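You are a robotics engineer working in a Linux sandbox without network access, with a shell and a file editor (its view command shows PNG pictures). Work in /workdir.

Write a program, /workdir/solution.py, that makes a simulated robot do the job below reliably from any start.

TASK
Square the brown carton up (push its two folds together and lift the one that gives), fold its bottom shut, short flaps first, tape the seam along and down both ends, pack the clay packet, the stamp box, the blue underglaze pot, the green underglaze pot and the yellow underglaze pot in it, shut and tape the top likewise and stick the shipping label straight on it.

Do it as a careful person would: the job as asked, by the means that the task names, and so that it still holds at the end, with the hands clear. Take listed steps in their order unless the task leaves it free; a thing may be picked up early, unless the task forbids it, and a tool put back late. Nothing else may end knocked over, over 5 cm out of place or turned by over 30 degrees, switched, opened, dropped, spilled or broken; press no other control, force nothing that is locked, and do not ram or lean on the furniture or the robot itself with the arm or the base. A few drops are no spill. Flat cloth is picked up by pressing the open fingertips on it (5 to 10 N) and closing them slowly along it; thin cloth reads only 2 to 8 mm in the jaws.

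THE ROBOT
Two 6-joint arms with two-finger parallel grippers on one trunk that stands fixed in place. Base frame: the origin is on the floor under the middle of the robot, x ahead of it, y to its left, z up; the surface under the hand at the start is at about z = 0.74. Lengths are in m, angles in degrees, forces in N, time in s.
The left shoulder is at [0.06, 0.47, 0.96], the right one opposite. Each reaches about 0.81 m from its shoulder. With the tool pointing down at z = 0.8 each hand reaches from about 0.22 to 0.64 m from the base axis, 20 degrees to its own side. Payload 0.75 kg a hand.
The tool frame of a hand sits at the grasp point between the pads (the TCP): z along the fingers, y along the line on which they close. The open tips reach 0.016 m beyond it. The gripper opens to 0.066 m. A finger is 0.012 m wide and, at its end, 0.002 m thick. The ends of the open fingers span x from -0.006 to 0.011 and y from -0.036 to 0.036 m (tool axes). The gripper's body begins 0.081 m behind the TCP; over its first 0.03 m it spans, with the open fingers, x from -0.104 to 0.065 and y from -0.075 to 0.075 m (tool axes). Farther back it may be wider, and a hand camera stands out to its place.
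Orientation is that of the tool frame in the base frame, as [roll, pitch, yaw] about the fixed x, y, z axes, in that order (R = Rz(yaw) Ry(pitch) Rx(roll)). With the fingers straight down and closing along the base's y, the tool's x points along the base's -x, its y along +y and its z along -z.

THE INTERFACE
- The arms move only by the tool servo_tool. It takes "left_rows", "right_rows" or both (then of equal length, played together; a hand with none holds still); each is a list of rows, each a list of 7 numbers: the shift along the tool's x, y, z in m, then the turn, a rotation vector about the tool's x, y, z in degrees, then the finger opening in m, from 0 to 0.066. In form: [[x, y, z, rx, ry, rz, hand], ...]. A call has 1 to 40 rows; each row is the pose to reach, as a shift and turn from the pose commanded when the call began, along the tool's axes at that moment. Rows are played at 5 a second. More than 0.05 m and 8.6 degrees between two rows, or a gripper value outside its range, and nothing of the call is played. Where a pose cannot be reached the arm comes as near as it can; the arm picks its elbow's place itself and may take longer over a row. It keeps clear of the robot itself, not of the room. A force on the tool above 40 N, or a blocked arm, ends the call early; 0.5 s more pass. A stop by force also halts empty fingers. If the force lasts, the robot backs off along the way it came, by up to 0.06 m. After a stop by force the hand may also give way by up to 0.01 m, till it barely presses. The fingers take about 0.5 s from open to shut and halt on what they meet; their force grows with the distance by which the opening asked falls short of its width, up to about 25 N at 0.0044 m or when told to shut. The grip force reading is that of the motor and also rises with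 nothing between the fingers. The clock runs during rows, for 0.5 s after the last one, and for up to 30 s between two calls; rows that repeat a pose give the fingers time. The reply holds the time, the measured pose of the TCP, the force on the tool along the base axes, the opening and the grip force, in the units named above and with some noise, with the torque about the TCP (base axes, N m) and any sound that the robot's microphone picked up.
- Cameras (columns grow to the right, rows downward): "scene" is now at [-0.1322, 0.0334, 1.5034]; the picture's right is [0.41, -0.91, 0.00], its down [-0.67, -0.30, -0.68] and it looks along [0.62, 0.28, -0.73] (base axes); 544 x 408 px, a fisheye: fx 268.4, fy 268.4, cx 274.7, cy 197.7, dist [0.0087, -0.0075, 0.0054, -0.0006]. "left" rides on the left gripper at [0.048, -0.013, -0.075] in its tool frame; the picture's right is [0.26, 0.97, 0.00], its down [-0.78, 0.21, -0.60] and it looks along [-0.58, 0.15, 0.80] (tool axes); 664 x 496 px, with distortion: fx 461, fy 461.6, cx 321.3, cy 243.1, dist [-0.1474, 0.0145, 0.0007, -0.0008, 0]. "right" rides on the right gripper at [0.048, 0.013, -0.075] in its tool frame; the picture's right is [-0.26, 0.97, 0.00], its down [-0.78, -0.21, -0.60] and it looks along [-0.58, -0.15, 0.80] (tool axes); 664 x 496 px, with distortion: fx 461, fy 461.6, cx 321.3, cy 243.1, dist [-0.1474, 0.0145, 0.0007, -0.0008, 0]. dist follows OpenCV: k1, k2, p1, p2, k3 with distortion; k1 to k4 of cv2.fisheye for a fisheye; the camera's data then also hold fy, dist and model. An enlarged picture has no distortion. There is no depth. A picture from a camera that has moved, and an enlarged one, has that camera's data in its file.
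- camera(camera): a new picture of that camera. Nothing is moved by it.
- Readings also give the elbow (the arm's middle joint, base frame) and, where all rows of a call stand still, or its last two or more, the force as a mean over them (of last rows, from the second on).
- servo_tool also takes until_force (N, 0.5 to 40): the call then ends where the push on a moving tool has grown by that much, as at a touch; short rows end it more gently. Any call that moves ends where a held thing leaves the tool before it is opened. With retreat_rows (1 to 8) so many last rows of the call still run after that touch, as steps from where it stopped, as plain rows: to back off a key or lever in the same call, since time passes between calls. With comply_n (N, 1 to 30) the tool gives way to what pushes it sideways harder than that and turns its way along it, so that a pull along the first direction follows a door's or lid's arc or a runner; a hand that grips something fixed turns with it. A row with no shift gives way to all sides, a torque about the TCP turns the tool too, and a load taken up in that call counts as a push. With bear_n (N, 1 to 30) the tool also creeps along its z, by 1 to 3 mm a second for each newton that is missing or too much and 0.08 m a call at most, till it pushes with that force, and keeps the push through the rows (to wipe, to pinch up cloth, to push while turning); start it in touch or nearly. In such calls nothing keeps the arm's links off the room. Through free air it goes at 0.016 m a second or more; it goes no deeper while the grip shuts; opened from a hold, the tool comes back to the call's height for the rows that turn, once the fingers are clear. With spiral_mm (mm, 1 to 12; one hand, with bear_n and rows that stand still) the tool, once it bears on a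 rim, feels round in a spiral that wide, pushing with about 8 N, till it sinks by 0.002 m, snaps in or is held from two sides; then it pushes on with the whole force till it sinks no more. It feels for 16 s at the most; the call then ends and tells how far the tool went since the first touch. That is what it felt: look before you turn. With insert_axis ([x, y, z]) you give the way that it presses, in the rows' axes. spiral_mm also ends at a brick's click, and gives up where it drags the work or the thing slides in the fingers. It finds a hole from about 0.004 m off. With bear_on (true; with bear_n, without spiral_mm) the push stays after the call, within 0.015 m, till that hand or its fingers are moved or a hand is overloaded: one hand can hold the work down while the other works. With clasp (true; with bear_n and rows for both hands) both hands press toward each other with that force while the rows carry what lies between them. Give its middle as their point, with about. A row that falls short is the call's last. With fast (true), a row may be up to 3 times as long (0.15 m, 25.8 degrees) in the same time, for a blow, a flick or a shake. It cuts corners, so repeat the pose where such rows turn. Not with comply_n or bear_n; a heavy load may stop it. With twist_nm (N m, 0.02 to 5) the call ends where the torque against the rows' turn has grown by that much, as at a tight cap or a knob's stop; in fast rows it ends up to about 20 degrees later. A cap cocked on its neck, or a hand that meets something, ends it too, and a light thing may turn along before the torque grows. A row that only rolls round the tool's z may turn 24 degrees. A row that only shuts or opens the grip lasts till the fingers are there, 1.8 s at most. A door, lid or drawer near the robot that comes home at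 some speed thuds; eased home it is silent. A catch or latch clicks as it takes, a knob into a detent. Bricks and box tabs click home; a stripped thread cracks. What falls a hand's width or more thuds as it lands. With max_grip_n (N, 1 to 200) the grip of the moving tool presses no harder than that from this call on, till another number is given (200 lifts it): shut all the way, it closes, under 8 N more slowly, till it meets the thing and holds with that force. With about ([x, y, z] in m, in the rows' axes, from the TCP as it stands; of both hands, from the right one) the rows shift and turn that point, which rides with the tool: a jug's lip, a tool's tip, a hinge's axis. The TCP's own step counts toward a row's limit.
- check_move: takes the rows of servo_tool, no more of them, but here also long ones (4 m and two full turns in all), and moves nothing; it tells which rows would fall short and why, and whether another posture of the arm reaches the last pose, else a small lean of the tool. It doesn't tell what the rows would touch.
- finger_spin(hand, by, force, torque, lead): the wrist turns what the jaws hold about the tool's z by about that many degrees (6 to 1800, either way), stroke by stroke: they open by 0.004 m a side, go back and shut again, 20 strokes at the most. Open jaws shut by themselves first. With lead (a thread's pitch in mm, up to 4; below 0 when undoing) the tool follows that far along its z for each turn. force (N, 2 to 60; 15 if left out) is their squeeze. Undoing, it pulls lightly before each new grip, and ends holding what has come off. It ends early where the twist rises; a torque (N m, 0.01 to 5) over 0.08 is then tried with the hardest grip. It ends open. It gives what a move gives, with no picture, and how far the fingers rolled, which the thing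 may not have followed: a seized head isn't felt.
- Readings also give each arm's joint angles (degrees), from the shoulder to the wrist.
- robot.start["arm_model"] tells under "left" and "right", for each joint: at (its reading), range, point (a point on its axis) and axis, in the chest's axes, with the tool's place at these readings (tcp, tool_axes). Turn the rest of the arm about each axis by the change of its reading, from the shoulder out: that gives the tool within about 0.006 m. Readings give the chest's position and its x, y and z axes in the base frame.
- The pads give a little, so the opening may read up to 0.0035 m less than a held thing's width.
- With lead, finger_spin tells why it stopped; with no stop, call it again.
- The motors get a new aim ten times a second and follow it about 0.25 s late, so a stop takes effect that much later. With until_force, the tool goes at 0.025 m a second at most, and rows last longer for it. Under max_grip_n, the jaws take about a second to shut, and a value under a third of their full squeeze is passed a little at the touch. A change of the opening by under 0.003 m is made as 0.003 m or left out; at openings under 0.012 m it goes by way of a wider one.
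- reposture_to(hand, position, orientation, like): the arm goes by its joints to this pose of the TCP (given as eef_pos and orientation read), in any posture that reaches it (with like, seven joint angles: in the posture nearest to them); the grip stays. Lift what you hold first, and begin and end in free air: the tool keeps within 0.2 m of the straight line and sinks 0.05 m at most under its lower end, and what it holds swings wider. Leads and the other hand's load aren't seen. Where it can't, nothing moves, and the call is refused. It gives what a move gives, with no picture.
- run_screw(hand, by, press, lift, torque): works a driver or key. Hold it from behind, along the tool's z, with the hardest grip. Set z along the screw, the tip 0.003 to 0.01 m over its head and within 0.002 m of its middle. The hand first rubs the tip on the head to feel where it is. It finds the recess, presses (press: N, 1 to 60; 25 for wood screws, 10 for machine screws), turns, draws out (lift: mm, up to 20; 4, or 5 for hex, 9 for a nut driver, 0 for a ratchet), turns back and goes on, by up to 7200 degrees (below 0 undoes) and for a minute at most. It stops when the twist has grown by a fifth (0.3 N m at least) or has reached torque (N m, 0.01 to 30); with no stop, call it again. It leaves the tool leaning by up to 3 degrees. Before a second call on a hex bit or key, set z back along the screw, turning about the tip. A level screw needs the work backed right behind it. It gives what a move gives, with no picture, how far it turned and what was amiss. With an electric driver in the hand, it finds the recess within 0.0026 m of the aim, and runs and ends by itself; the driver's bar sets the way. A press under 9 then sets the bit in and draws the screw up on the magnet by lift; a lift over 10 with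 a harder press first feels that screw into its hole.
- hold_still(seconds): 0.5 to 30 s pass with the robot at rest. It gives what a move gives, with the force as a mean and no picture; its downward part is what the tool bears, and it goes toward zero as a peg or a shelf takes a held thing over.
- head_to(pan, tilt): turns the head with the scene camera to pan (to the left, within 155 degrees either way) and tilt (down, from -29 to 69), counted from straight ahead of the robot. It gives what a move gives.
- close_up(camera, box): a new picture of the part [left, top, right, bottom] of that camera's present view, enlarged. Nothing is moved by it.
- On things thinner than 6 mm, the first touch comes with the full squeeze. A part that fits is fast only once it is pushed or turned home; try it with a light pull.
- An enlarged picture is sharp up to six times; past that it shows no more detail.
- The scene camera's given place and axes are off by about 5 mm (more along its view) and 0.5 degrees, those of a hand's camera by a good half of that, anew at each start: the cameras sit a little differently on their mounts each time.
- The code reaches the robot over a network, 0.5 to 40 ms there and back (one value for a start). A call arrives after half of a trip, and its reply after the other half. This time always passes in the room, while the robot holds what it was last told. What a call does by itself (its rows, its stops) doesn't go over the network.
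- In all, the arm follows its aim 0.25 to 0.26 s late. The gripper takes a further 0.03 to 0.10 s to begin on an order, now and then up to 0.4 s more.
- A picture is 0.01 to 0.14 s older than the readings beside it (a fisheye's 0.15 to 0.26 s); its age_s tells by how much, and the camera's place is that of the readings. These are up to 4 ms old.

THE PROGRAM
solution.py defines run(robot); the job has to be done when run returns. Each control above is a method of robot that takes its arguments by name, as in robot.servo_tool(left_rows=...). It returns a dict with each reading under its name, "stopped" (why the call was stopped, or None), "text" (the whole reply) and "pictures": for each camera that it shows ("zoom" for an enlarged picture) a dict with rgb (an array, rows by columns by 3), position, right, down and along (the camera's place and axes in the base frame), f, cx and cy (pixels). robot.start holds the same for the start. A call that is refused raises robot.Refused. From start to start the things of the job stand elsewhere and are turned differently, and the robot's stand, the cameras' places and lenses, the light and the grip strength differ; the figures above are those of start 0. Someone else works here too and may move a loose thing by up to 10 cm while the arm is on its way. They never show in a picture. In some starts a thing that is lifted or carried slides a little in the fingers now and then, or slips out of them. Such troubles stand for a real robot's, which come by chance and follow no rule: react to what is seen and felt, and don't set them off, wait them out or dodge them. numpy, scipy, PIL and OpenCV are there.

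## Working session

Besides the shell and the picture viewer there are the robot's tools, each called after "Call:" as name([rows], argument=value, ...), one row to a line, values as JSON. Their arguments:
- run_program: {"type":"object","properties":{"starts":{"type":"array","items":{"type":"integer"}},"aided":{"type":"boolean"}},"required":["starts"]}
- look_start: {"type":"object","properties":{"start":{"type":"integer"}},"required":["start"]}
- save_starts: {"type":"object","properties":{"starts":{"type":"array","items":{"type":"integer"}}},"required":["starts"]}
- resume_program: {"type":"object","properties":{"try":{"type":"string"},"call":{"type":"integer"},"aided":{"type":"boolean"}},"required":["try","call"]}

Start 0 reads:
t: 0.0
left_eef_pos: [0.4489, 0.2685, 0.9821]
left_orientation: [179.4, -1.2, 179.9]
left_contact_force: [0.1, -1.0, 0.6]
left_torque: [0.01, 0.0, -0.02]
left_width: 0.0659
left_finger_force: 0.1
left_joint angles: [27.4, 17.3, 0.0, 81.6, 0.1, 82.4, 27.2]
left_elbow: [0.1898, 0.4028, 1.229]
right_eef_pos: [0.3372, -0.104, 1.0205]
right_orientation: [-179.1, -0.7, -179.7]
right_contact_force: [-0.2, -0.7, -0.6]
right_torque: [-0.03, 0.0, 0.0]
right_width: 0.0659
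right_finger_force: 0.2
right_joint angles: [52.8, 21.0, 0.0, 68.7, 0.1, 91.5, 52.5]
right_elbow: [0.159, -0.3398, 1.2191]
chest position: [0.0001, 0.0002, 0.9602]
chest axes: [[1.0, 0.0004, 0.0], [-0.0004, 1.0, 0.0], [0.0, 0.0, 1.0]]
head pan, tilt: [24.1, 47.2]
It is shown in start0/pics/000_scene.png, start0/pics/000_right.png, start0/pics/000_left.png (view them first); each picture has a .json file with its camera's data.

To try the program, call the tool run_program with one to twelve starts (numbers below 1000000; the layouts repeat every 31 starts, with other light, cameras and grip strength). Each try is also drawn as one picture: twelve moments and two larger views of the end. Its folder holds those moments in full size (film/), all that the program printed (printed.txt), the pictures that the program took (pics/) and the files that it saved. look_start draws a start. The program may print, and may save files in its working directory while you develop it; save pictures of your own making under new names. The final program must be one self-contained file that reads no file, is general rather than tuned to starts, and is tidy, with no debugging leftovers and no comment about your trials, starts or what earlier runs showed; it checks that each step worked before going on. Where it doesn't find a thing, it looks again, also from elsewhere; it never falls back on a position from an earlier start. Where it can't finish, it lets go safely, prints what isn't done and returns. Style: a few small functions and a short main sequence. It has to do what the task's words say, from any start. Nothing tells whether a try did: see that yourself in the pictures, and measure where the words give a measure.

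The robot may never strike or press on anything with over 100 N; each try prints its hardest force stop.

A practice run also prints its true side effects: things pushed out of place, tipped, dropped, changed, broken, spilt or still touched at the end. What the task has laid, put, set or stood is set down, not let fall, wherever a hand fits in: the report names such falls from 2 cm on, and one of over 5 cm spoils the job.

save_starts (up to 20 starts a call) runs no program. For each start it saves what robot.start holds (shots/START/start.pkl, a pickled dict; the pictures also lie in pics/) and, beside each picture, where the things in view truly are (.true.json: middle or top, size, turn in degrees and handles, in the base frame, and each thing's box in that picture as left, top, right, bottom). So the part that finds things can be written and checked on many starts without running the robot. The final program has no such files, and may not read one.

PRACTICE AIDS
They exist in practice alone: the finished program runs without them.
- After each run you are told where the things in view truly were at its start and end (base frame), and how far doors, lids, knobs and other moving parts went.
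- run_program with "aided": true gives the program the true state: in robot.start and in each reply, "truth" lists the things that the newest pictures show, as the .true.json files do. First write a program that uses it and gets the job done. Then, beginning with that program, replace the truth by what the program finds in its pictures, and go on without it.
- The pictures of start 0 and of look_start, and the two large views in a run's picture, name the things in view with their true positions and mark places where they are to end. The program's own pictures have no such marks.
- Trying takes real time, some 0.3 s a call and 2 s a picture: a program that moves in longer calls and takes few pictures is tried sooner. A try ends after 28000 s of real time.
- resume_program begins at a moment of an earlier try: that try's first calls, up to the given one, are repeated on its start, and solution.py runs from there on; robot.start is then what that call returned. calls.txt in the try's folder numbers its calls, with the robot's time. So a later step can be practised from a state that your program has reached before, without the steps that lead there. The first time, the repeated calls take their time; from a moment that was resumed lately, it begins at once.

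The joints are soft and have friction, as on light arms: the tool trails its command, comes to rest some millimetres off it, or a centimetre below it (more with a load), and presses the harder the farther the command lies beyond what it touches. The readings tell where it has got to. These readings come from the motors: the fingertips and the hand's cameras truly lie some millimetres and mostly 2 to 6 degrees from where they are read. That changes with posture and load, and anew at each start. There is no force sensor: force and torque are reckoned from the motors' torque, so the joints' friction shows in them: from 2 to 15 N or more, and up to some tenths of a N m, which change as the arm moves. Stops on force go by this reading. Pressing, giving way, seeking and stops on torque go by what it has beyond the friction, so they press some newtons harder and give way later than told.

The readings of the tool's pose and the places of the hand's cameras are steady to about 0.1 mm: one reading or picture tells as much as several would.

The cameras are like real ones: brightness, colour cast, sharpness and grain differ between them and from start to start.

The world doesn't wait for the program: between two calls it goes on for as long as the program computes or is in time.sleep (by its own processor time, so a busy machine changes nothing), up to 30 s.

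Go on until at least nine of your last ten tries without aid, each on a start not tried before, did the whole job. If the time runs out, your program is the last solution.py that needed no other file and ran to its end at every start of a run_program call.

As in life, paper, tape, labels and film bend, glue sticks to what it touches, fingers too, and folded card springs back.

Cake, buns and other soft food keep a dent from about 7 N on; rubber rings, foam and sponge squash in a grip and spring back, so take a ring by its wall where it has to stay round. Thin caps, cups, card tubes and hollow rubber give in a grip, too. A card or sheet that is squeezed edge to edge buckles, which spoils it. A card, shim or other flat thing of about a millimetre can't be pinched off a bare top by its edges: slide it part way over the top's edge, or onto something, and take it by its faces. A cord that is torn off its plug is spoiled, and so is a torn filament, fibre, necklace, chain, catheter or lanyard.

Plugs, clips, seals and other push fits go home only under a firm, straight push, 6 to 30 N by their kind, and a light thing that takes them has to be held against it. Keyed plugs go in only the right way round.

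```bash
cd /workdir; ls -la . start0 start0/pics; cat start0/pics/*.json; nproc; free -g; python3 -V; pip list 2>/dev/null
```

```text
.:
total 16
drwxr-xr-x  4 agent agent 4096 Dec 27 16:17 .
drwxr-xr-x 22 root  root  4096 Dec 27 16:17 ..
drwxr-xr-x  2 agent agent 4096 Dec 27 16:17 pics
drwxr-xr-x  3 agent agent 4096 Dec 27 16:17 start0

start0:
total 12
drwxr-xr-x 3 agent agent 4096 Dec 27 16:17 .
drwxr-xr-x 4 agent agent 4096 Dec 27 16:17 ..
drwxr-xr-x 2 agent agent 4096 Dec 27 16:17 pics

start0/pics:
total 1160
drwxr-xr-x 2 agent agent   4096 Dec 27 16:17 .
drwxr-xr-x 3 agent agent   4096 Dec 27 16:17 ..
-rw-r--r-- 1 agent agent    277 Jan  1  1970 000_left.json
-rw-r--r-- 1 agent agent 366609 Jan  1  1970 000_left.png
-rw-r--r-- 1 agent agent    279 Jan  1  1970 000_right.json
-rw-r--r-- 1 agent agent 489704 Jan  1  1970 000_right.png
-rw-r--r-- 1 agent agent    276 Jan  1  1970 000_scene.json
-rw-r--r-- 1 agent agent 303623 Jan  1  1970 000_scene.png
{"position": [0.4015, 0.2553, 1.0576], "right": [-0.2542, 0.9671, 0.0137], "down": [0.7873, 0.1987, 0.5837], "along": [0.5617, 0.1592, -0.8119], "f": 461.0, "cx": 321.3, "cy": 243.1, "fy": 461.6, "dist": [-0.1474, 0.0145, 0.0007, -0.0008, 0], "model": "radial", "age_s": 0.045}{"position": [0.2895, -0.089, 1.0949], "right": [0.2504, 0.9679, -0.0188], "down": [0.7837, -0.1913, 0.5909], "along": [0.5684, -0.1627, -0.8066], "f": 461.0, "cx": 321.3, "cy": 243.1, "fy": 461.6, "dist": [-0.1474, 0.0145, 0.0007, -0.0008, 0], "model": "radial", "age_s": 0.033}{"position": [-0.1322, 0.0334, 1.5034], "right": [0.4089, -0.9126, 0.0], "down": [-0.6695, -0.2999, -0.6796], "along": [0.6202, 0.2779, -0.7336], "f": 268.4, "cx": 274.7, "cy": 197.7, "fy": 268.4, "dist": [0.0087, -0.0075, 0.0054, -0.0006], "model": "fisheye", "age_s": 0.236}2
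               total        used        free      shared  buff/cache   available
Mem:               3           0           3           0           0           3
Swap:              0           0           0
Python 3.13.15
```

View /workdir/start0/pics/000_scene.png

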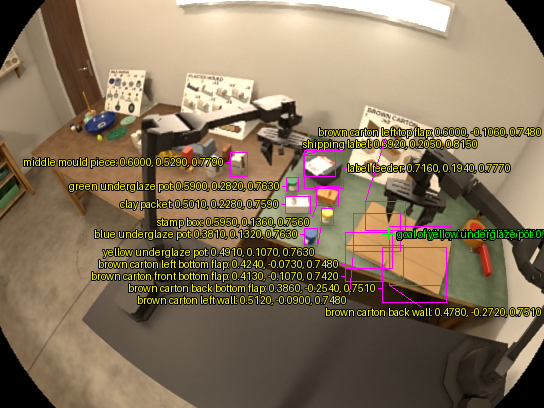

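View /workdir/start0/pics/000_right.png

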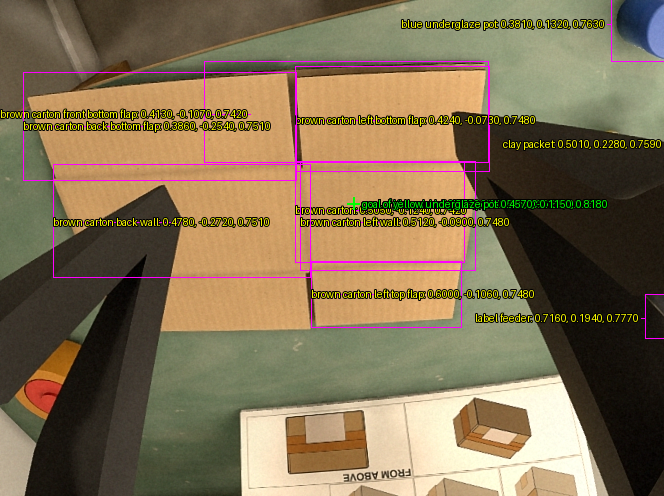

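View /workdir/start0/pics/000_left.png

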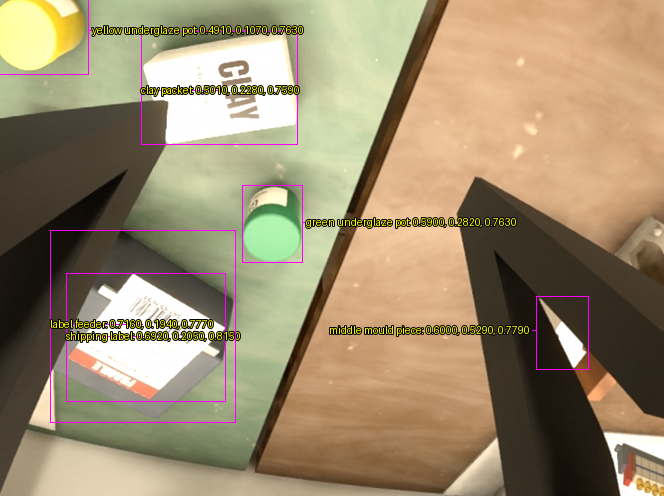

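Call:
save_starts(starts=[0,1,2,3,4,5,6,7,8,9,10,11,12,13,14,15])

```text
shots/0: start.pkl, pics/000_scene.true.json, pics/000_right.true.json, pics/000_left.true.json
shots/1: start.pkl, pics/000_scene.true.json, pics/000_right.true.json, pics/000_left.true.json
shots/2: start.pkl, pics/000_scene.true.json, pics/000_right.true.json, pics/000_left.true.json
shots/3: start.pkl, pics/000_scene.true.json, pics/000_right.true.json, pics/000_left.true.json
shots/4: start.pkl, pics/000_scene.true.json, pics/000_right.true.json, pics/000_left.true.json
shots/5: start.pkl, pics/000_scene.true.json, pics/000_right.true.json, pics/000_left.true.json
shots/6: start.pkl, pics/000_scene.true.json, pics/000_right.true.json, pics/000_left.true.json
shots/7: start.pkl, pics/000_scene.true.json, pics/000_right.true.json, pics/000_left.true.json
shots/8: start.pkl, pics/000_scene.true.json, pics/000_right.true.json, pics/000_left.true.json
shots/9: start.pkl, pics/000_scene.true.json, pics/000_right.true.json, pics/000_left.true.json
shots/10: start.pkl, pics/000_scene.true.json, pics/000_right.true.json, pics/000_left.true.json
shots/11: start.pkl, pics/000_scene.true.json, pics/000_right.true.json, pics/000_left.true.json
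shots/12: start.pkl, pics/000_scene.true.json, pics/000_right.true.json, pics/000_left.true.json
shots/13: start.pkl, pics/000_scene.true.json, pics/000_right.true.json, pics/000_left.true.json
shots/14: start.pkl, pics/000_scene.true.json, pics/000_right.true.json, pics/000_left.true.json
shots/15: start.pkl, pics/000_scene.true.json, pics/000_right.true.json, pics/000_left.true.json
```

```bash
cd /workdir; python3 -c "
import numpy, scipy, cv2, PIL; print(numpy.__version__, scipy.__version__, cv2.__version__, PIL.__version__)"; python3 -c "import matplotlib" ; ls -R shots | head -40
```

```text
2.3.5 1.16.1 4.12.0 12.3.0
shots:
0
1
10
11
12
13
14
15
2
3
4
5
6
7
8
9

shots/0:
pics
start.pkl

shots/0/pics:
000_left.json
000_left.png
000_left.true.json
000_right.json
000_right.png
000_right.true.json
000_scene.json
000_scene.png
000_scene.true.json

shots/1:
pics
start.pkl

shots/1/pics:
000_left.json
000_left.pngTraceback (most recent call last):
  File "<string>", line 1, in <module>
    import matplotlib
ModuleNotFoundError: No module named 'matplotlib'
```

```bash
cd /workdir; cat shots/0/pics/000_scene.true.json; echo; python3 -c "
import pickle
s=pickle.load(open('shots/0/start.pkl','rb'))
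for k,v in s.items():
    if k=='pictures':
        for c,p in v.items(): print(c,{a:(b if a!='rgb' else b.shape) for a,b in p.items()})
    else: print(k,':',v)
"
```

```text
{"time_s": 0.0, "things": [{"name": "brown carton", "centre": [0.505, -0.124, 0.742], "size": [0.22, 0.111, 0.004], "yaw": -101.0, "tilt": 0, "foot_top_z": [0.74, 0.743]}, {"name": "clay packet", "centre": [0.501, 0.228, 0.759], "size": [0.052, 0.085, 0.038], "yaw": 25.0, "tilt": 0, "foot_top_z": [0.74, 0.778], "box": [285, 196, 310, 213]}, {"name": "brown carton inside", "top": [0.457, -0.115, 0.818], "size": [0.208, 0.138], "yaw": -101.0}, {"name": "stamp box", "centre": [0.595, 0.136, 0.756], "size": [0.05, 0.075, 0.032], "yaw": 179.0, "tilt": 0, "foot_top_z": [0.74, 0.772], "box": [316, 186, 338, 205]}, {"name": "blue underglaze pot", "centre": [0.381, 0.132, 0.763], "size": [0.042, 0.042, 0.046], "yaw": 164.0, "tilt": 0, "foot_top_z": [0.74, 0.786], "box": [304, 228, 317, 245]}, {"name": "green underglaze pot", "centre": [0.59, 0.282, 0.763], "size": [0.042, 0.042, 0.046], "yaw": 2.0, "tilt": 0, "foot_top_z": [0.74, 0.786], "box": [286, 177, 298, 191]}, {"name": "yellow underglaze pot", "centre": [0.491, 0.107, 0.763], "size": [0.042, 0.042, 0.046], "yaw": -40.0, "tilt": 0, "foot_top_z": [0.74, 0.786], "box": [321, 208, 333, 225]}, {"name": "shipping label", "centre": [0.692, 0.205, 0.815], "size": [0.076, 0.114, 0.0], "yaw": -115.0, "tilt": 0, "foot_top_z": [0.814, 0.816], "box": [303, 155, 335, 176]}, {"name": "brown carton left bottom flap", "centre": [0.424, -0.073, 0.748], "handles": [[0.39, -0.091, 0.749]], "moves": "turns", "axis": [-0.18, -0.98, 0.03], "pivot": [0.461, -0.08, 0.748], "now": 0.0, "shut_open": [90.0, 0.0], "box": [345, 232, 392, 268]}, {"name": "brown carton front bottom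 flap", "centre": [0.413, -0.107, 0.742], "handles": [[0.391, -0.067, 0.742]], "moves": "turns", "axis": [0.18, 0.98, 0.0], "pivot": [0.451, -0.114, 0.742], "now": 0.0, "shut_open": [90.0, 0.0], "box": [345, 245, 403, 281]}, {"name": "brown carton back bottom flap", "centre": [0.386, -0.254, 0.751], "handles": [[0.35, -0.284, 0.751]], "moves": "turns", "axis": [-0.18, -0.98, 0.0], "pivot": [0.423, -0.261, 0.751], "now": 0.0, "shut_open": [90.0, 0.0], "box": [382, 247, 446, 302]}, {"name": "brown carton left wall", "centre": [0.512, -0.09, 0.748], "moves": "turns", "axis": [-0.98, 0.18, 0.0], "pivot": [0.498, -0.164, 0.749], "now": 2.0, "shut_open": [90.0, 0.0], "box": [353, 213, 400, 251]}, {"name": "brown carton back wall", "centre": [0.478, -0.272, 0.751], "moves": "turns", "axis": [-0.98, 0.18, 0.0], "pivot": [0.458, -0.38, 0.749], "now": 178.0, "shut_open": [90.0, 0.0], "box": [389, 226, 451, 285]}, {"name": "label feeder", "centre": [0.716, 0.194, 0.777], "size": [0.12, 0.118, 0.075], "yaw": -115.0, "tilt": 0, "foot_top_z": [0.74, 0.815], "box": [304, 150, 343, 188]}, {"name": "middle mould piece", "centre": [0.6, 0.529, 0.779], "size": [0.045, 0.056, 0.078], "yaw": -85.0, "tilt": 0, "foot_top_z": [0.74, 0.818], "box": [230, 152, 247, 176]}, {"name": "brown carton left top flap", "centre": [0.6, -0.106, 0.748], "handles": [[0.63, -0.112, 0.748]], "moves": "turns", "axis": [0.18, 0.98, -0.03], "pivot": [0.563, -0.099, 0.748], "now": 0.0, "shut_open": [90.0, 0.0], "box": [365, 201, 405, 230]}]}
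stopped : None
text : t: 0.0
left_eef_pos: [0.4489, 0.2685, 0.9821]
left_orientation: [179.4, -1.2, 179.9]
left_contact_force: [0.1, -1.0, 0.6]
left_torque: [0.01, 0.0, -0.02]
left_width: 0.0659
left_finger_force: 0.1
left_joint angles: [27.4, 17.3, 0.0, 81.6, 0.1, 82.4, 27.2]
left_elbow: [0.1898, 0.4028, 1.229]
right_eef_pos: [0.3372, -0.104, 1.0205]
right_orientation: [-179.1, -0.7, -179.7]
right_contact_force: [-0.2, -0.7, -0.6]
right_torque: [-0.03, 0.0, 0.0]
right_width: 0.0659
right_finger_force: 0.2
right_joint angles: [52.8, 21.0, 0.0, 68.7, 0.1, 91.5, 52.5]
right_elbow: [0.159, -0.3398, 1.2191]
chest position: [0.0001, 0.0002, 0.9602]
chest axes: [[1.0, 0.0004, 0.0], [-0.0004, 1.0, 0.0], [0.0, 0.0, 1.0]]
head pan, tilt: [24.1, 47.2]
t : 0.0
left_eef_pos : [0.4489, 0.2685, 0.9821]
left_orientation : [179.4, -1.2, 179.9]
left_contact_force : [0.1, -1.0, 0.6]
left_torque : [0.01, 0.0, -0.02]
left_width : 0.0659
left_finger_force : 0.1
left_joint angles : [27.4, 17.3, 0.0, 81.6, 0.1, 82.4, 27.2]
left_elbow : [0.1898, 0.4028, 1.229]
right_eef_pos : [0.3372, -0.104, 1.0205]
right_orientation : [-179.1, -0.7, -179.7]
right_contact_force : [-0.2, -0.7, -0.6]
right_torque : [-0.03, 0.0, 0.0]
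right_width : 0.0659
right_finger_force : 0.2
right_joint angles : [52.8, 21.0, 0.0, 68.7, 0.1, 91.5, 52.5]
right_elbow : [0.159, -0.3398, 1.2191]
chest position : [0.0001, 0.0002, 0.9602]
chest axes : [[1.0, 0.0004, 0.0], [-0.0004, 1.0, 0.0], [0.0, 0.0, 1.0]]
head pan, tilt : [24.1, 47.2]
scene {'position': array([-0.1322,  0.0334,  1.5034]), 'right': array([ 0.4089, -0.9126,  0.    ]), 'down': array([-0.6695, -0.2999, -0.6796]), 'along': array([ 0.6202,  0.2779, -0.7336]), 'f': 268.4, 'cx': 274.7, 'cy': 197.7, 'fy': 268.4, 'dist': array([ 0.0087, -0.0075,  0.0054, -0.0006]), 'model': 'fisheye', 'age_s': 0.236, 'rgb': (408, 544, 3)}
right {'position': array([ 0.2895, -0.089 ,  1.0949]), 'right': array([ 0.2504,  0.9679, -0.0188]), 'down': array([ 0.7837, -0.1913,  0.5909]), 'along': array([ 0.5684, -0.1627, -0.8066]), 'f': 461.0, 'cx': 321.3, 'cy': 243.1, 'fy': 461.6, 'dist': array([-0.1474,  0.0145,  0.0007, -0.0008,  0.    ]), 'model': 'radial', 'age_s': 0.033, 'rgb': (496, 664, 3)}
left {'position': array([0.4015, 0.2553, 1.0576]), 'right': array([-0.2542,  0.9671,  0.0137]), 'down': array([0.7873, 0.1987, 0.5837]), 'along': array([ 0.5617,  0.1592, -0.8119]), 'f': 461.0, 'cx': 321.3, 'cy': 243.1, 'fy': 461.6, 'dist': array([-0.1474,  0.0145,  0.0007, -0.0008,  0.    ]), 'model': 'radial', 'age_s': 0.045, 'rgb': (496, 664, 3)}
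arm_model : {'left': {'at': [27.39, 17.34, 0.0, 81.59, 0.07, 82.42, 27.23], 'range': [[-175.0, 175.0], [-104.0, 70.0], [0.0, 0.0], [2.0, 178.0], [-175.0, 175.0], [-105.0, 126.0], [-175.0, 175.0]], 'point': [[0.06, 0.47, -0.048], [0.06, 0.47, 0.0], [0.06, 0.47, 0.0], [0.1898, 0.4027, 0.2686], [0.3653, 0.3118, 0.2376], [0.453, 0.2664, 0.2221], [0.4507, 0.2674, 0.1174]], 'axis': [[0.0, 0.0, -1.0], [0.4601, 0.8879, 0.0], [0.0, 0.0, 0.0], [0.4601, 0.8879, 0.0], [-0.8771, 0.4545, 0.1552], [0.4599, 0.8879, -0.0012], [0.0214, -0.0098, 0.9997]], 'slides': [False, False, False, False, False, False, False], 'tcp': [0.4488, 0.2683, 0.0224], 'tool_axes': [[-0.9998, 0.0018, 0.0206], [0.002, 1.0, 0.0097], [-0.0206, 0.0098, -0.9997]]}, 'right': {'at': [52.83, 21.03, 0.0, 68.67, 0.09, 91.49, 52.47], 'range': [[-175.0, 175.0], [-104.0, 70.0], [0.0, 0.0], [2.0, 178.0], [-175.0, 175.0], [-105.0, 126.0], [-175.0, 175.0]], 'point': [[0.06, -0.47, -0.0481], [0.06, -0.47, 0.0], [0.06, -0.47, 0.0], [0.1586, -0.3399, 0.2586], [0.2795, -0.1805, 0.2597], [0.3399, -0.1009, 0.2602], [0.3384, -0.1025, 0.1555]], 'axis': [[0.0, 0.0, 1.0], [-0.7969, 0.6041, 0.0], [0.0, 0.0, 0.0], [-0.7969, 0.6041, 0.0], [0.6041, 0.7969, 0.0052], [-0.7969, 0.6041, 0.0015], [-0.0138, -0.0156, -0.9998]], 'slides': [False, False, False, False, False, False, False], 'tcp': [0.3372, -0.104, 0.0605], 'tool_axes': [[-0.9999, -0.0054, 0.0131], [-0.0056, 0.9999, -0.0155], [-0.013, -0.0156, -0.9998]]}}
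```

```bash
cd /workdir; mkdir -p tmp; python3 -c "
import cv2,numpy as np
ims=[cv2.imread(f'shots/{i}/pics/000_scene.png') for i in range(16)]
print([i.shape for i in ims])
for k in range(4):
    g=[cv2.resize(i,(816,612),interpolation=cv2.INTER_CUBIC) for i in ims[4*k:4*k+4]]
    cv2.imwrite(f'tmp/sc{k}.png',np.vstack([np.hstack(g[:2]),np.hstack(g[2:])]))
"
```

```text
[(408, 544, 3), (408, 544, 3), (408, 544, 3), (408, 544, 3), (408, 544, 3), (408, 544, 3), (408, 544, 3), (408, 544, 3), (408, 544, 3), (408, 544, 3), (408, 544, 3), (408, 544, 3), (408, 544, 3), (408, 544, 3), (408, 544, 3), (408, 544, 3)]
```

View /workdir/tmp/sc0.png

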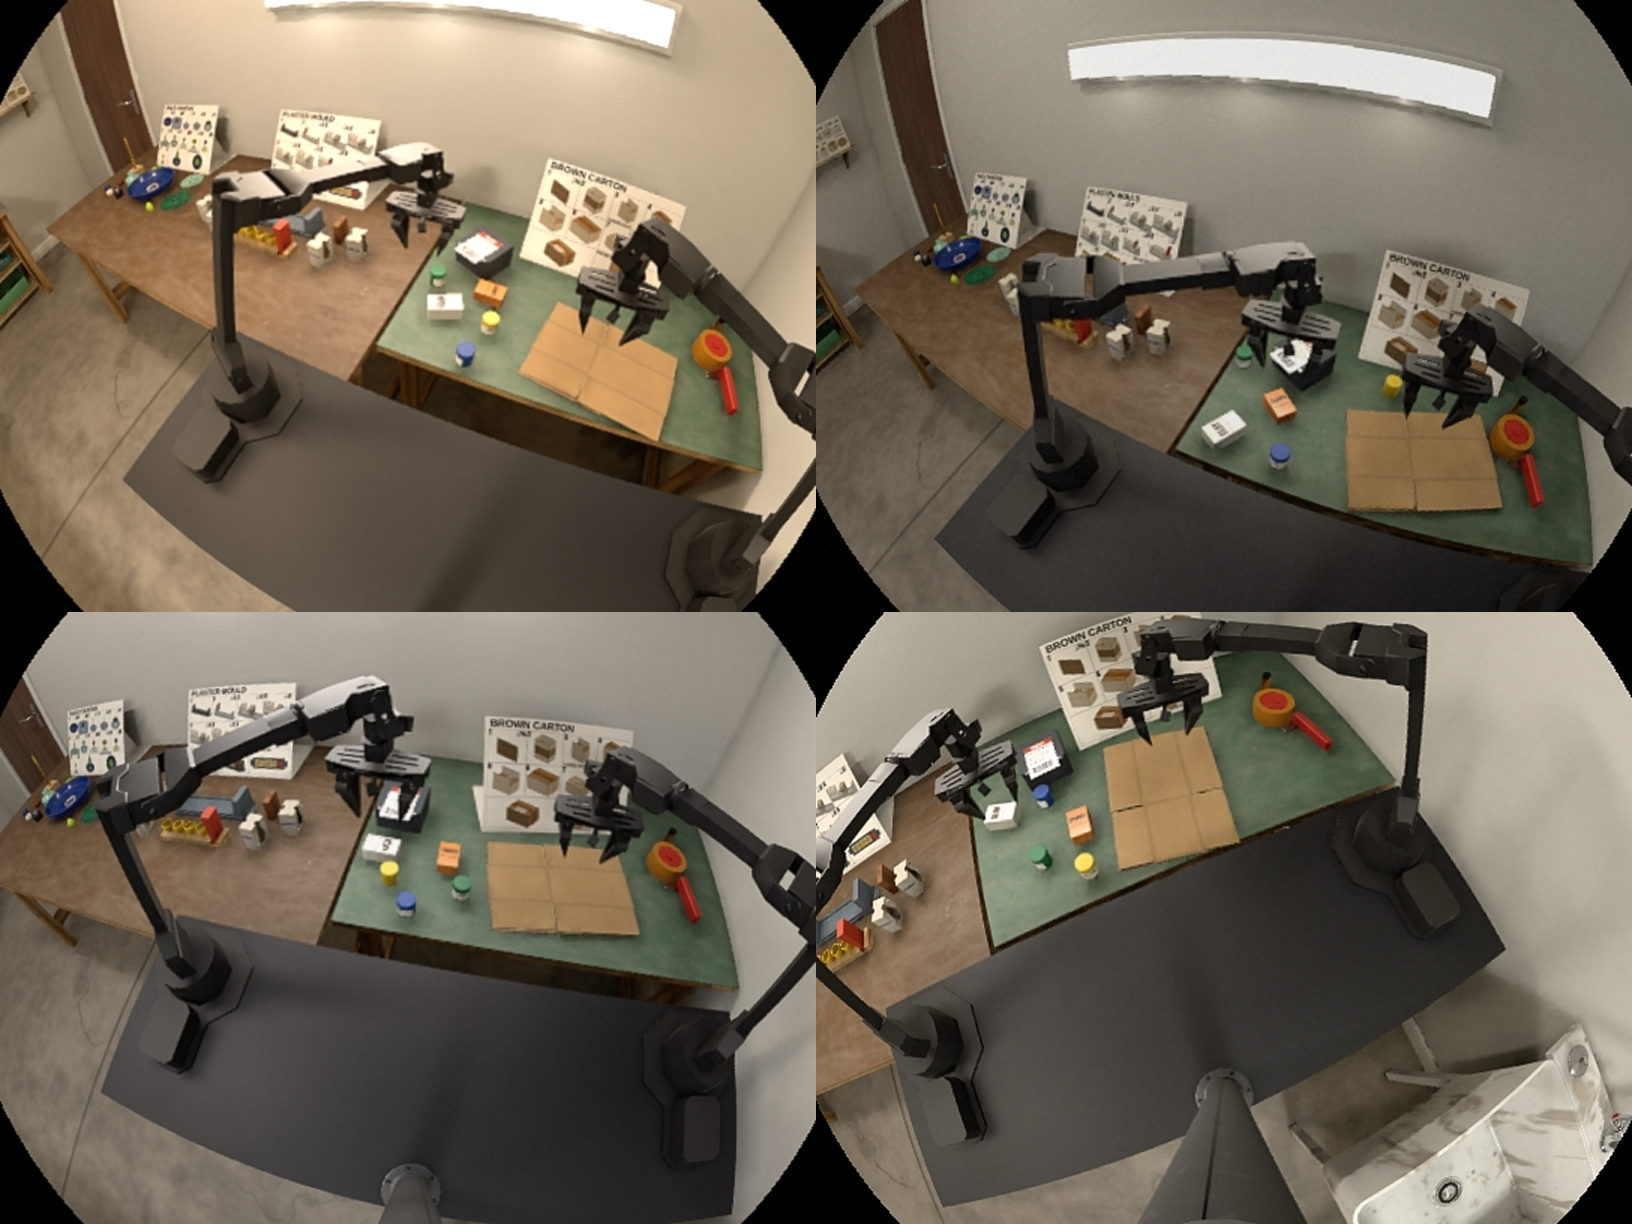

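View /workdir/tmp/sc1.png

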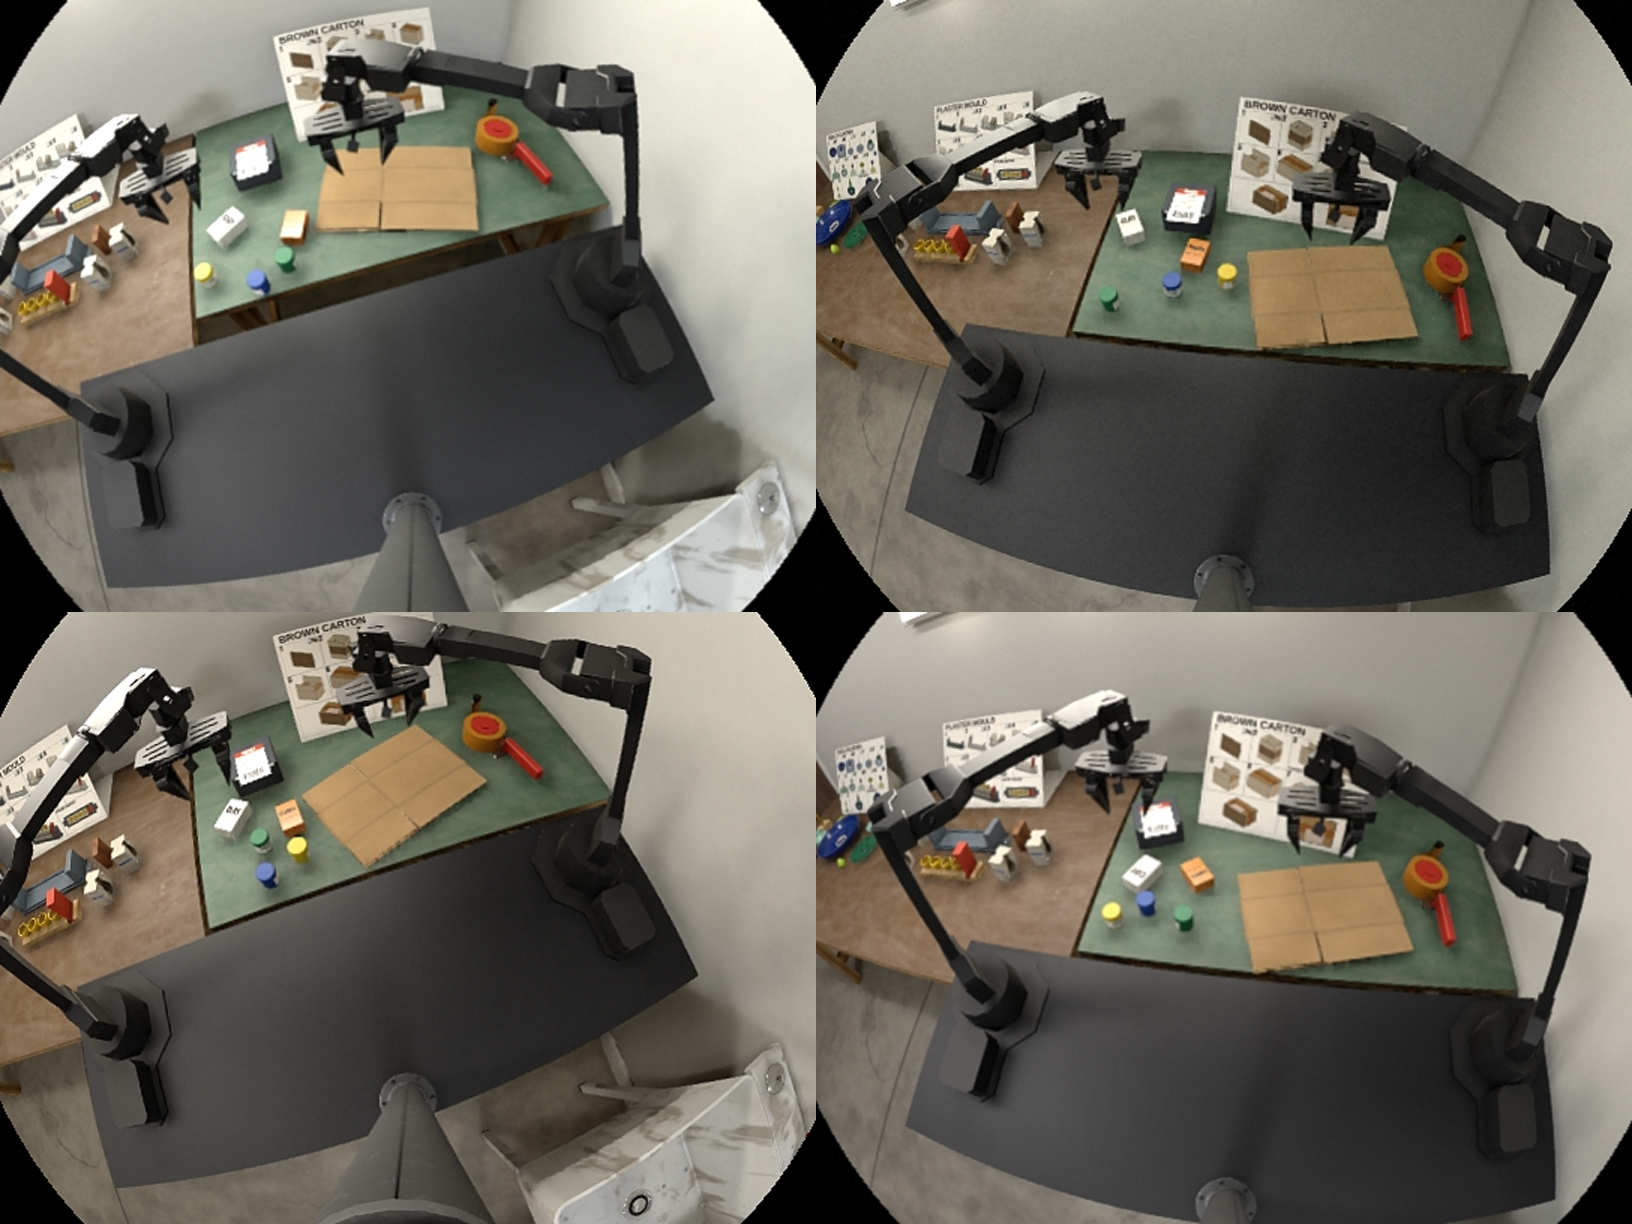

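Call:
save_starts(starts=[16,17,18,19,20,21,22,23,24,25,26,27,28,29,30])

```text
shots/16: start.pkl, pics/000_scene.true.json, pics/000_right.true.json, pics/000_left.true.json
shots/17: start.pkl, pics/000_scene.true.json, pics/000_right.true.json, pics/000_left.true.json
shots/18: start.pkl, pics/000_scene.true.json, pics/000_right.true.json, pics/000_left.true.json
shots/19: start.pkl, pics/000_scene.true.json, pics/000_right.true.json, pics/000_left.true.json
shots/20: start.pkl, pics/000_scene.true.json, pics/000_right.true.json, pics/000_left.true.json
shots/21: start.pkl, pics/000_scene.true.json, pics/000_right.true.json, pics/000_left.true.json
shots/22: start.pkl, pics/000_scene.true.json, pics/000_right.true.json, pics/000_left.true.json
shots/23: start.pkl, pics/000_scene.true.json, pics/000_right.true.json, pics/000_left.true.json
shots/24: start.pkl, pics/000_scene.true.json, pics/000_right.true.json, pics/000_left.true.json
shots/25: start.pkl, pics/000_scene.true.json, pics/000_right.true.json, pics/000_left.true.json
shots/26: start.pkl, pics/000_scene.true.json, pics/000_right.true.json, pics/000_left.true.json
shots/27: start.pkl, pics/000_scene.true.json, pics/000_right.true.json, pics/000_left.true.json
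shots/28: start.pkl, pics/000_scene.true.json, pics/000_right.true.json, pics/000_left.true.json
shots/29: start.pkl, pics/000_scene.true.json, pics/000_right.true.json, pics/000_left.true.json
shots/30: start.pkl, pics/000_scene.true.json, pics/000_right.true.json, pics/000_left.true.json
```

```bash
cd /workdir; python3 -c "
import json,glob
names=set()
for i in range(31):
    T={}
    for f in glob.glob(f'shots/{i}/pics/*.true.json'):
        for t in json.load(open(f))['things']: T[t['name']]=t
    names|=set(T)
    def g(n):
        t=T.get(n)
        return (t['centre'],t.get('yaw')) if t else None
    print(i,'carton',g('brown carton'),T['brown carton']['size'],'gun',[ (n,g(n)) for n in T if 'tape' in n or 'disp' in n],'feeder',g('label feeder'))
print(names)
"
```

```text
0 carton ([0.505, -0.124, 0.742], -101.0) [0.22, 0.111, 0.004] gun [] feeder ([0.716, 0.194, 0.777], -115.0)
1 carton ([0.4, -0.123, 0.742], -75.0) [0.22, 0.111, 0.004] gun [] feeder None
2 carton ([0.48, -0.156, 0.742], -82.0) [0.22, 0.111, 0.004] gun [] feeder NoneTraceback (most recent call last):
  File "<string>", line 12, in <module>
    print(i,'carton',g('brown carton'),T['brown carton']['size'],'gun',[ (n,g(n)) for n in T if 'tape' in n or 'disp' in n],'feeder',g('label feeder'))
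                                       ~^^^^^^^^^^^^^^^^
KeyError: 'brown carton'
```

```bash
cd /workdir; python3 -c "
import json,glob
names=set()
for i in range(31):
    T={}
    for f in glob.glob(f'shots/{i}/pics/*.true.json'):
        for t in json.load(open(f))['things']: T[t['name']]=t
    names|=set(T)
    def g(n):
        t=T.get(n)
        return (t.get('centre',t.get('top')),t.get('yaw')) if t else None
    print(i,'carton',g('brown carton'),g('brown carton inside'),'gun',[ (n,g(n)) for n in T if 'tape' in n or 'disp' in n],'feeder',g('label feeder'))
print(names)
"
python3 -c "
import cv2,numpy as np
ims=[cv2.imread(f'shots/{i}/pics/000_scene.png') for i in range(8,31)]
ims.append(ims[0]*0)
for k in range(2):
    g=ims[12*k:12*k+12]
    for j,i in enumerate(g): cv2.putText(i,str(8+12*k+j),(10,30),0,1,(0,255,255),2)
    cv2.imwrite(f'tmp/sd{k}.png',np.vstack([np.hstack(g[r*3:r*3+3]) for r in range(4)]))
"
```

```text
0 carton ([0.505, -0.124, 0.742], -101.0) ([0.457, -0.115, 0.818], -101.0) gun [] feeder ([0.716, 0.194, 0.777], -115.0)
1 carton ([0.4, -0.123, 0.742], -75.0) ([0.352, -0.136, 0.818], -75.0) gun [] feeder None
2 carton ([0.48, -0.156, 0.742], -82.0) ([0.431, -0.163, 0.818], -82.0) gun [] feeder None
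3 carton None ([0.351, -0.183, 0.818], -11.0) gun [] feeder ([0.655, 0.101, 0.777], -88.0)
4 carton ([0.505, -0.113, 0.742], -109.0) ([0.458, -0.097, 0.818], -109.0) gun [] feeder ([0.661, 0.142, 0.777], -90.0)
5 carton None ([0.339, -0.114, 0.818], -81.0) gun [] feeder ([0.6, 0.174, 0.777], -92.0)
6 carton ([0.409, -0.134, 0.742], -70.0) ([0.362, -0.15, 0.818], -70.0) gun [] feeder None
7 carton ([0.389, -0.075, 0.742], -76.0) ([0.341, -0.086, 0.818], -76.0) gun [] feeder None
8 carton ([0.425, -0.153, 0.742], -90.0) ([0.375, -0.153, 0.818], -90.0) gun [] feeder ([0.611, 0.092, 0.777], -90.0)
9 carton ([0.363, -0.194, 0.742], -86.0) ([0.314, -0.198, 0.818], -86.0) gun [] feeder None
10 carton ([0.422, -0.139, 0.742], -128.0) ([0.383, -0.109, 0.818], -128.0) gun [] feeder ([0.569, 0.122, 0.777], -116.0)
11 carton ([0.428, -0.102, 0.742], -63.0) ([0.384, -0.125, 0.818], -63.0) gun [] feeder ([0.564, 0.19, 0.777], -85.0)
12 carton ([0.484, -0.243, 0.742], -64.0) ([0.439, -0.265, 0.818], -64.0) gun [] feeder ([0.608, 0.002, 0.777], -91.0)
13 carton ([0.446, -0.072, 0.742], -81.0) ([0.397, -0.08, 0.818], -81.0) gun [] feeder ([0.705, 0.179, 0.777], -105.0)
14 carton ([0.422, -0.146, 0.742], -71.0) ([0.375, -0.162, 0.818], -71.0) gun [] feeder None
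15 carton ([0.458, -0.116, 0.742], -106.0) ([0.41, -0.102, 0.818], -106.0) gun [] feeder None
16 carton ([0.425, -0.203, 0.742], -90.0) ([0.375, -0.203, 0.818], -90.0) gun [] feeder ([0.611, 0.042, 0.777], -90.0)
17 carton ([0.391, -0.22, 0.742], -6.0) ([0.386, -0.269, 0.818], -6.0) gun [] feeder None
18 carton ([0.464, -0.216, 0.742], -69.0) ([0.417, -0.234, 0.818], -69.0) gun [] feeder None
19 carton ([0.431, -0.054, 0.742], -74.0) ([0.384, -0.068, 0.818], -74.0) gun [] feeder None
20 carton None ([0.254, -0.195, 0.818], -85.0) gun [] feeder ([0.571, 0.1, 0.777], -92.0)
21 carton ([0.469, -0.26, 0.742], -88.0) ([0.419, -0.262, 0.818], -88.0) gun [] feeder None
22 carton ([0.429, -0.042, 0.742], -90.0) ([0.38, -0.042, 0.818], -90.0) gun [] feeder ([0.639, 0.186, 0.777], -79.0)
23 carton ([0.331, -0.165, 0.742], -82.0) ([0.282, -0.172, 0.818], -82.0) gun [] feeder None
24 carton ([0.454, -0.101, 0.742], -73.0) ([0.406, -0.116, 0.818], -73.0) gun [] feeder ([0.609, 0.156, 0.777], -84.0)
25 carton ([0.436, -0.124, 0.742], -66.0) ([0.39, -0.144, 0.818], -66.0) gun [] feeder None
26 carton ([0.457, -0.056, 0.742], -95.0) ([0.407, -0.051, 0.818], -95.0) gun [] feeder ([0.613, 0.215, 0.777], -104.0)
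27 carton ([0.475, -0.103, 0.742], -90.0) ([0.425, -0.103, 0.818], -90.0) gun [] feeder ([0.661, 0.142, 0.777], -90.0)
28 carton ([0.526, -0.205, 0.742], -90.0) ([0.476, -0.205, 0.818], -90.0) gun [] feeder None
29 carton None ([0.416, -0.067, 0.818], -99.0) gun [] feeder ([0.68, 0.255, 0.777], -80.0)
30 carton ([0.475, -0.053, 0.742], -90.0) ([0.425, -0.053, 0.818], -90.0) gun [] feeder ([0.661, 0.192, 0.777], -90.0)
{'slip funnel', 'brown carton', 'brown carton back wall', 'middle mould piece', 'blue underglaze pot', 'brown carton inside', 'brown carton left wall', 'red wedge', 'leaflet', 'shipping label', 'brown carton left top flap', 'brown carton front top flap', 'brown carton front bottom flap', 'clay packet', 'green underglaze pot', 'brown carton back bottom flap', 'yellow underglaze pot', 'label feeder', 'brown carton back top flap', 'stamp box', 'brown carton left bottom flap', 'funnel stand'}
```

```bash
cd /workdir; cat > solution.py <<'EOF'
import numpy as np, cv2, pickle
def run(robot):
    r=robot.head_to(pan=-10,tilt=45)
    print(r['text'])
    r=robot.servo_tool(right_rows=[[0.04*i/3,-0.04*i,0,0,0,0,0.066] for i in range(1,7)],left_rows=[[0,0.02*i,0,0,0,0,0.066] for i in range(1,7)])
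    print(r['text'], r['pictures'].keys())
    r=robot.camera(camera='scene')
    print(r['text'])
    for b in ([180,60,380,210],[220,90,320,165],[290,90,390,165],[220,140,320,215],[290,140,390,215],[350,150,470,270],[120,120,240,210]):
        z=robot.close_up(camera='scene',box=b)
        print({k:(v if k!='rgb' else v.shape) for k,v in z['pictures']['zoom'].items()})
EOF
```

```text
(no output)
```

Call:
run_program(starts=[0], aided=true)

```text
start 0: the program ran to its end; ended at 4 s after 10 calls; force stops 0; side effects: none; picture: runs/003_start0/film.png
truly, at the start (base frame, m): brown carton middle [0.505, -0.124, 0.742], turned -101.0 degrees; clay packet middle [0.501, 0.228, 0.759], turned 25.0 degrees; brown carton inside top [0.457, -0.115, 0.818], turned -101.0 degrees; stamp box middle [0.595, 0.136, 0.756], turned 179.0 degrees; blue underglaze pot middle [0.381, 0.132, 0.763], turned 164.0 degrees; green underglaze pot middle [0.59, 0.282, 0.763], turned 2.0 degrees; yellow underglaze pot middle [0.491, 0.107, 0.763], turned -40.0 degrees; shipping label middle [0.692, 0.205, 0.815], turned -115.0 degrees; brown carton left bottom flap middle [0.424, -0.073, 0.748], turned to 0.0 degrees (shut 90.0, open 0.0); brown carton front bottom flap middle [0.413, -0.107, 0.742], turned to 0.0 degrees (shut 90.0, open 0.0); brown carton back bottom flap middle [0.386, -0.254, 0.751], turned to 0.0 degrees (shut 90.0, open 0.0); brown carton left wall middle [0.512, -0.09, 0.748], turned to 2.0 degrees (shut 90.0, open 0.0); brown carton back wall middle [0.478, -0.272, 0.751], turned to 178.0 degrees (shut 90.0, open 0.0); label feeder middle [0.716, 0.194, 0.777], turned -115.0 degrees; middle mould piece middle [0.6, 0.529,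 0.779], turned -85.0 degrees; brown carton left top flap middle [0.6, -0.106, 0.748], turned to 0.0 degrees (shut 90.0, open 0.0)
truly, at the end (base frame, m): clay packet middle [0.501, 0.228, 0.759], turned 25.0 degrees; brown carton inside top [0.457, -0.115, 0.818], turned -101.0 degrees; stamp box middle [0.595, 0.136, 0.756], turned 179.0 degrees; blue underglaze pot middle [0.381, 0.132, 0.763], turned 164.0 degrees; green underglaze pot middle [0.59, 0.282, 0.763], turned 2.0 degrees; yellow underglaze pot middle [0.491, 0.107, 0.763], turned -40.0 degrees; shipping label middle [0.692, 0.205, 0.815], turned -115.0 degrees; middle mould piece middle [0.6, 0.529, 0.779], turned -85.0 degrees; middle mould piece middle [0.535, 0.614, 0.779], turned -98.0 degrees; brown carton back bottom flap middle [0.386, -0.254, 0.751], turned to 0.0 degrees (shut 90.0, open 0.0); brown carton back wall middle [0.478, -0.272, 0.751], turned to 178.0 degrees (shut 90.0, open 0.0); pressure block middle [0.645, 0.615, 0.775], turned -86.0 degrees; label feeder middle [0.716, 0.194, 0.777], turned -115.0 degrees; brown carton front bottom flap middle [0.413, -0.107, 0.742], turned to 0.0 degrees (shut 90.0, open 0.0); red wedge middle [0.525, 0.736, 0.797], turned -90.0 degrees; brown carton back top flap middle [0.57, -0.289, 0.751], turned to 0.0 degrees (shut 90.0, open 0.0)
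truly, parts that move: brown carton left bottom flap turns from 90 (shut) to 0 (open) degrees: 0 at the start, 0 to 0 on the way, 0 at the end; brown carton front bottom flap turns from 90 (shut) to 0 (open) degrees: 0 at the start, 0 to 0 on the way, 0 at the end; brown carton back bottom flap turns from 90 (shut) to 0 (open) degrees: 0 at the start, 0 to 0 on the way, 0 at the end; brown carton left wall turns from 90 (shut) to 0 (open) degrees: 2 at the start, 2 to 2 on the way, 2 at the end; brown carton back wall turns from 90 (shut) to 0 (open) degrees: 178 at the start, 178 to 178 on the way, 178 at the end; brown carton left top flap turns from 90 (shut) to 0 (open) degrees: 0 at the start, 0 to 0 on the way, 0 at the end; brown carton back top flap turns from 90 (shut) to 0 (open) degrees: 0 at the start, 0 to 0 on the way, 0 at the end
1
left_joint angles: [12.0, 10.3, 0.0, 92.2, -0.1, 79.2, 12.0]
left_elbow: [0.1702, 0.447, 1.245]
right_eef_pos: [0.2601, -0.3414, 1.0256]
right_orientation: [-179.8, -0.5, -179.8]
right_contact_force: [3.7, 2.2, 1.3]
right_torque: [0.0, -0.07, -0.04]
right_width: 0.0659
right_finger_force: 0.1
right_joint angles: [32.7, -22.2, 0.0, 118.9, 0.1, 83.9, 32.4]
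right_elbow: [0.0109, -0.501, 1.2599]
left joints allow a turn about the tool's z of: [180.0, -160.0]
right joints allow a turn about the tool's z of: [140.0, -200.0]
chest position: [0.0001, 0.0002, 0.9602]
chest axes: [[1.0, 0.0, 0.0], [0.0, 1.0, 0.0], [0.0, 0.0, 1.0]]
head pan, tilt: [-10.0, 45.1] dict_keys([])
taken
{'position': array([-0.1245, -0.0146,  1.5064]), 'right': array([-0.1745, -0.9847,  0.    ]), 'down': array([-0.6972,  0.1236, -0.7062]), 'along': array([ 0.6953, -0.1232, -0.708 ]), 'f': 631.7, 'cx': 255.8, 'cy': 444.9, 'age_s': 0.248, 'rgb': (544, 544, 3)}
{'position': array([-0.1245, -0.0146,  1.5064]), 'right': array([-0.1745, -0.9847,  0.    ]), 'down': array([-0.6972,  0.1236, -0.7062]), 'along': array([ 0.6953, -0.1232, -0.708 ]), 'f': 1365.2, 'cx': 297.8, 'cy': 648.6, 'age_s': 0.245, 'rgb': (544, 544, 3)}
{'position': array([-0.1245, -0.0146,  1.5064]), 'right': array([-0.1745, -0.9847,  0.    ]), 'down': array([-0.6972,  0.1236, -0.7062]), 'along': array([ 0.6953, -0.1232, -0.708 ]), 'f': 1271.2, 'cx': -73.3, 'cy': 638.0, 'age_s': 0.228, 'rgb': (544, 544, 3)}
{'position': array([-0.1245, -0.0146,  1.5064]), 'right': array([-0.1745, -0.9847,  0.    ]), 'down': array([-0.6972,  0.1236, -0.7062]), 'along': array([ 0.6953, -0.1232, -0.708 ]), 'f': 1422.1, 'cx': 297.9, 'cy': 382.8, 'age_s': 0.225, 'rgb': (544, 544, 3)}
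{'position': array([-0.1245, -0.0146,  1.5064]), 'right': array([-0.1745, -0.9847,  0.    ]), 'down': array([-0.6972,  0.1236, -0.7062]), 'along': array([ 0.6953, -0.1232, -0.708 ]), 'f': 1332.9, 'cx': -76.2, 'cy': 381.3, 'age_s': 0.251, 'rgb': (544, 544, 3)}
{'position': array([-0.1245, -0.0146,  1.5064]), 'right': array([-0.1745, -0.9847,  0.    ]), 'down': array([-0.6972,  0.1236, -0.7062]), 'along': array([ 0.6953, -0.1232, -0.708 ]), 'f': 867.7, 'cx': -250.0, 'cy': 220.0, 'age_s': 0.248, 'rgb': (544, 544, 3)}
{'position': array([-0.1245, -0.0146,  1.5064]), 'right': array([-0.1745, -0.9847,  0.    ]), 'down': array([-0.6972,  0.1236, -0.7062]), 'along': array([ 0.6953, -0.1232, -0.708 ]), 'f': 1007.4, 'cx': 674.7, 'cy': 415.1, 'age_s': 0.222, 'rgb': (544, 544, 3)}
```

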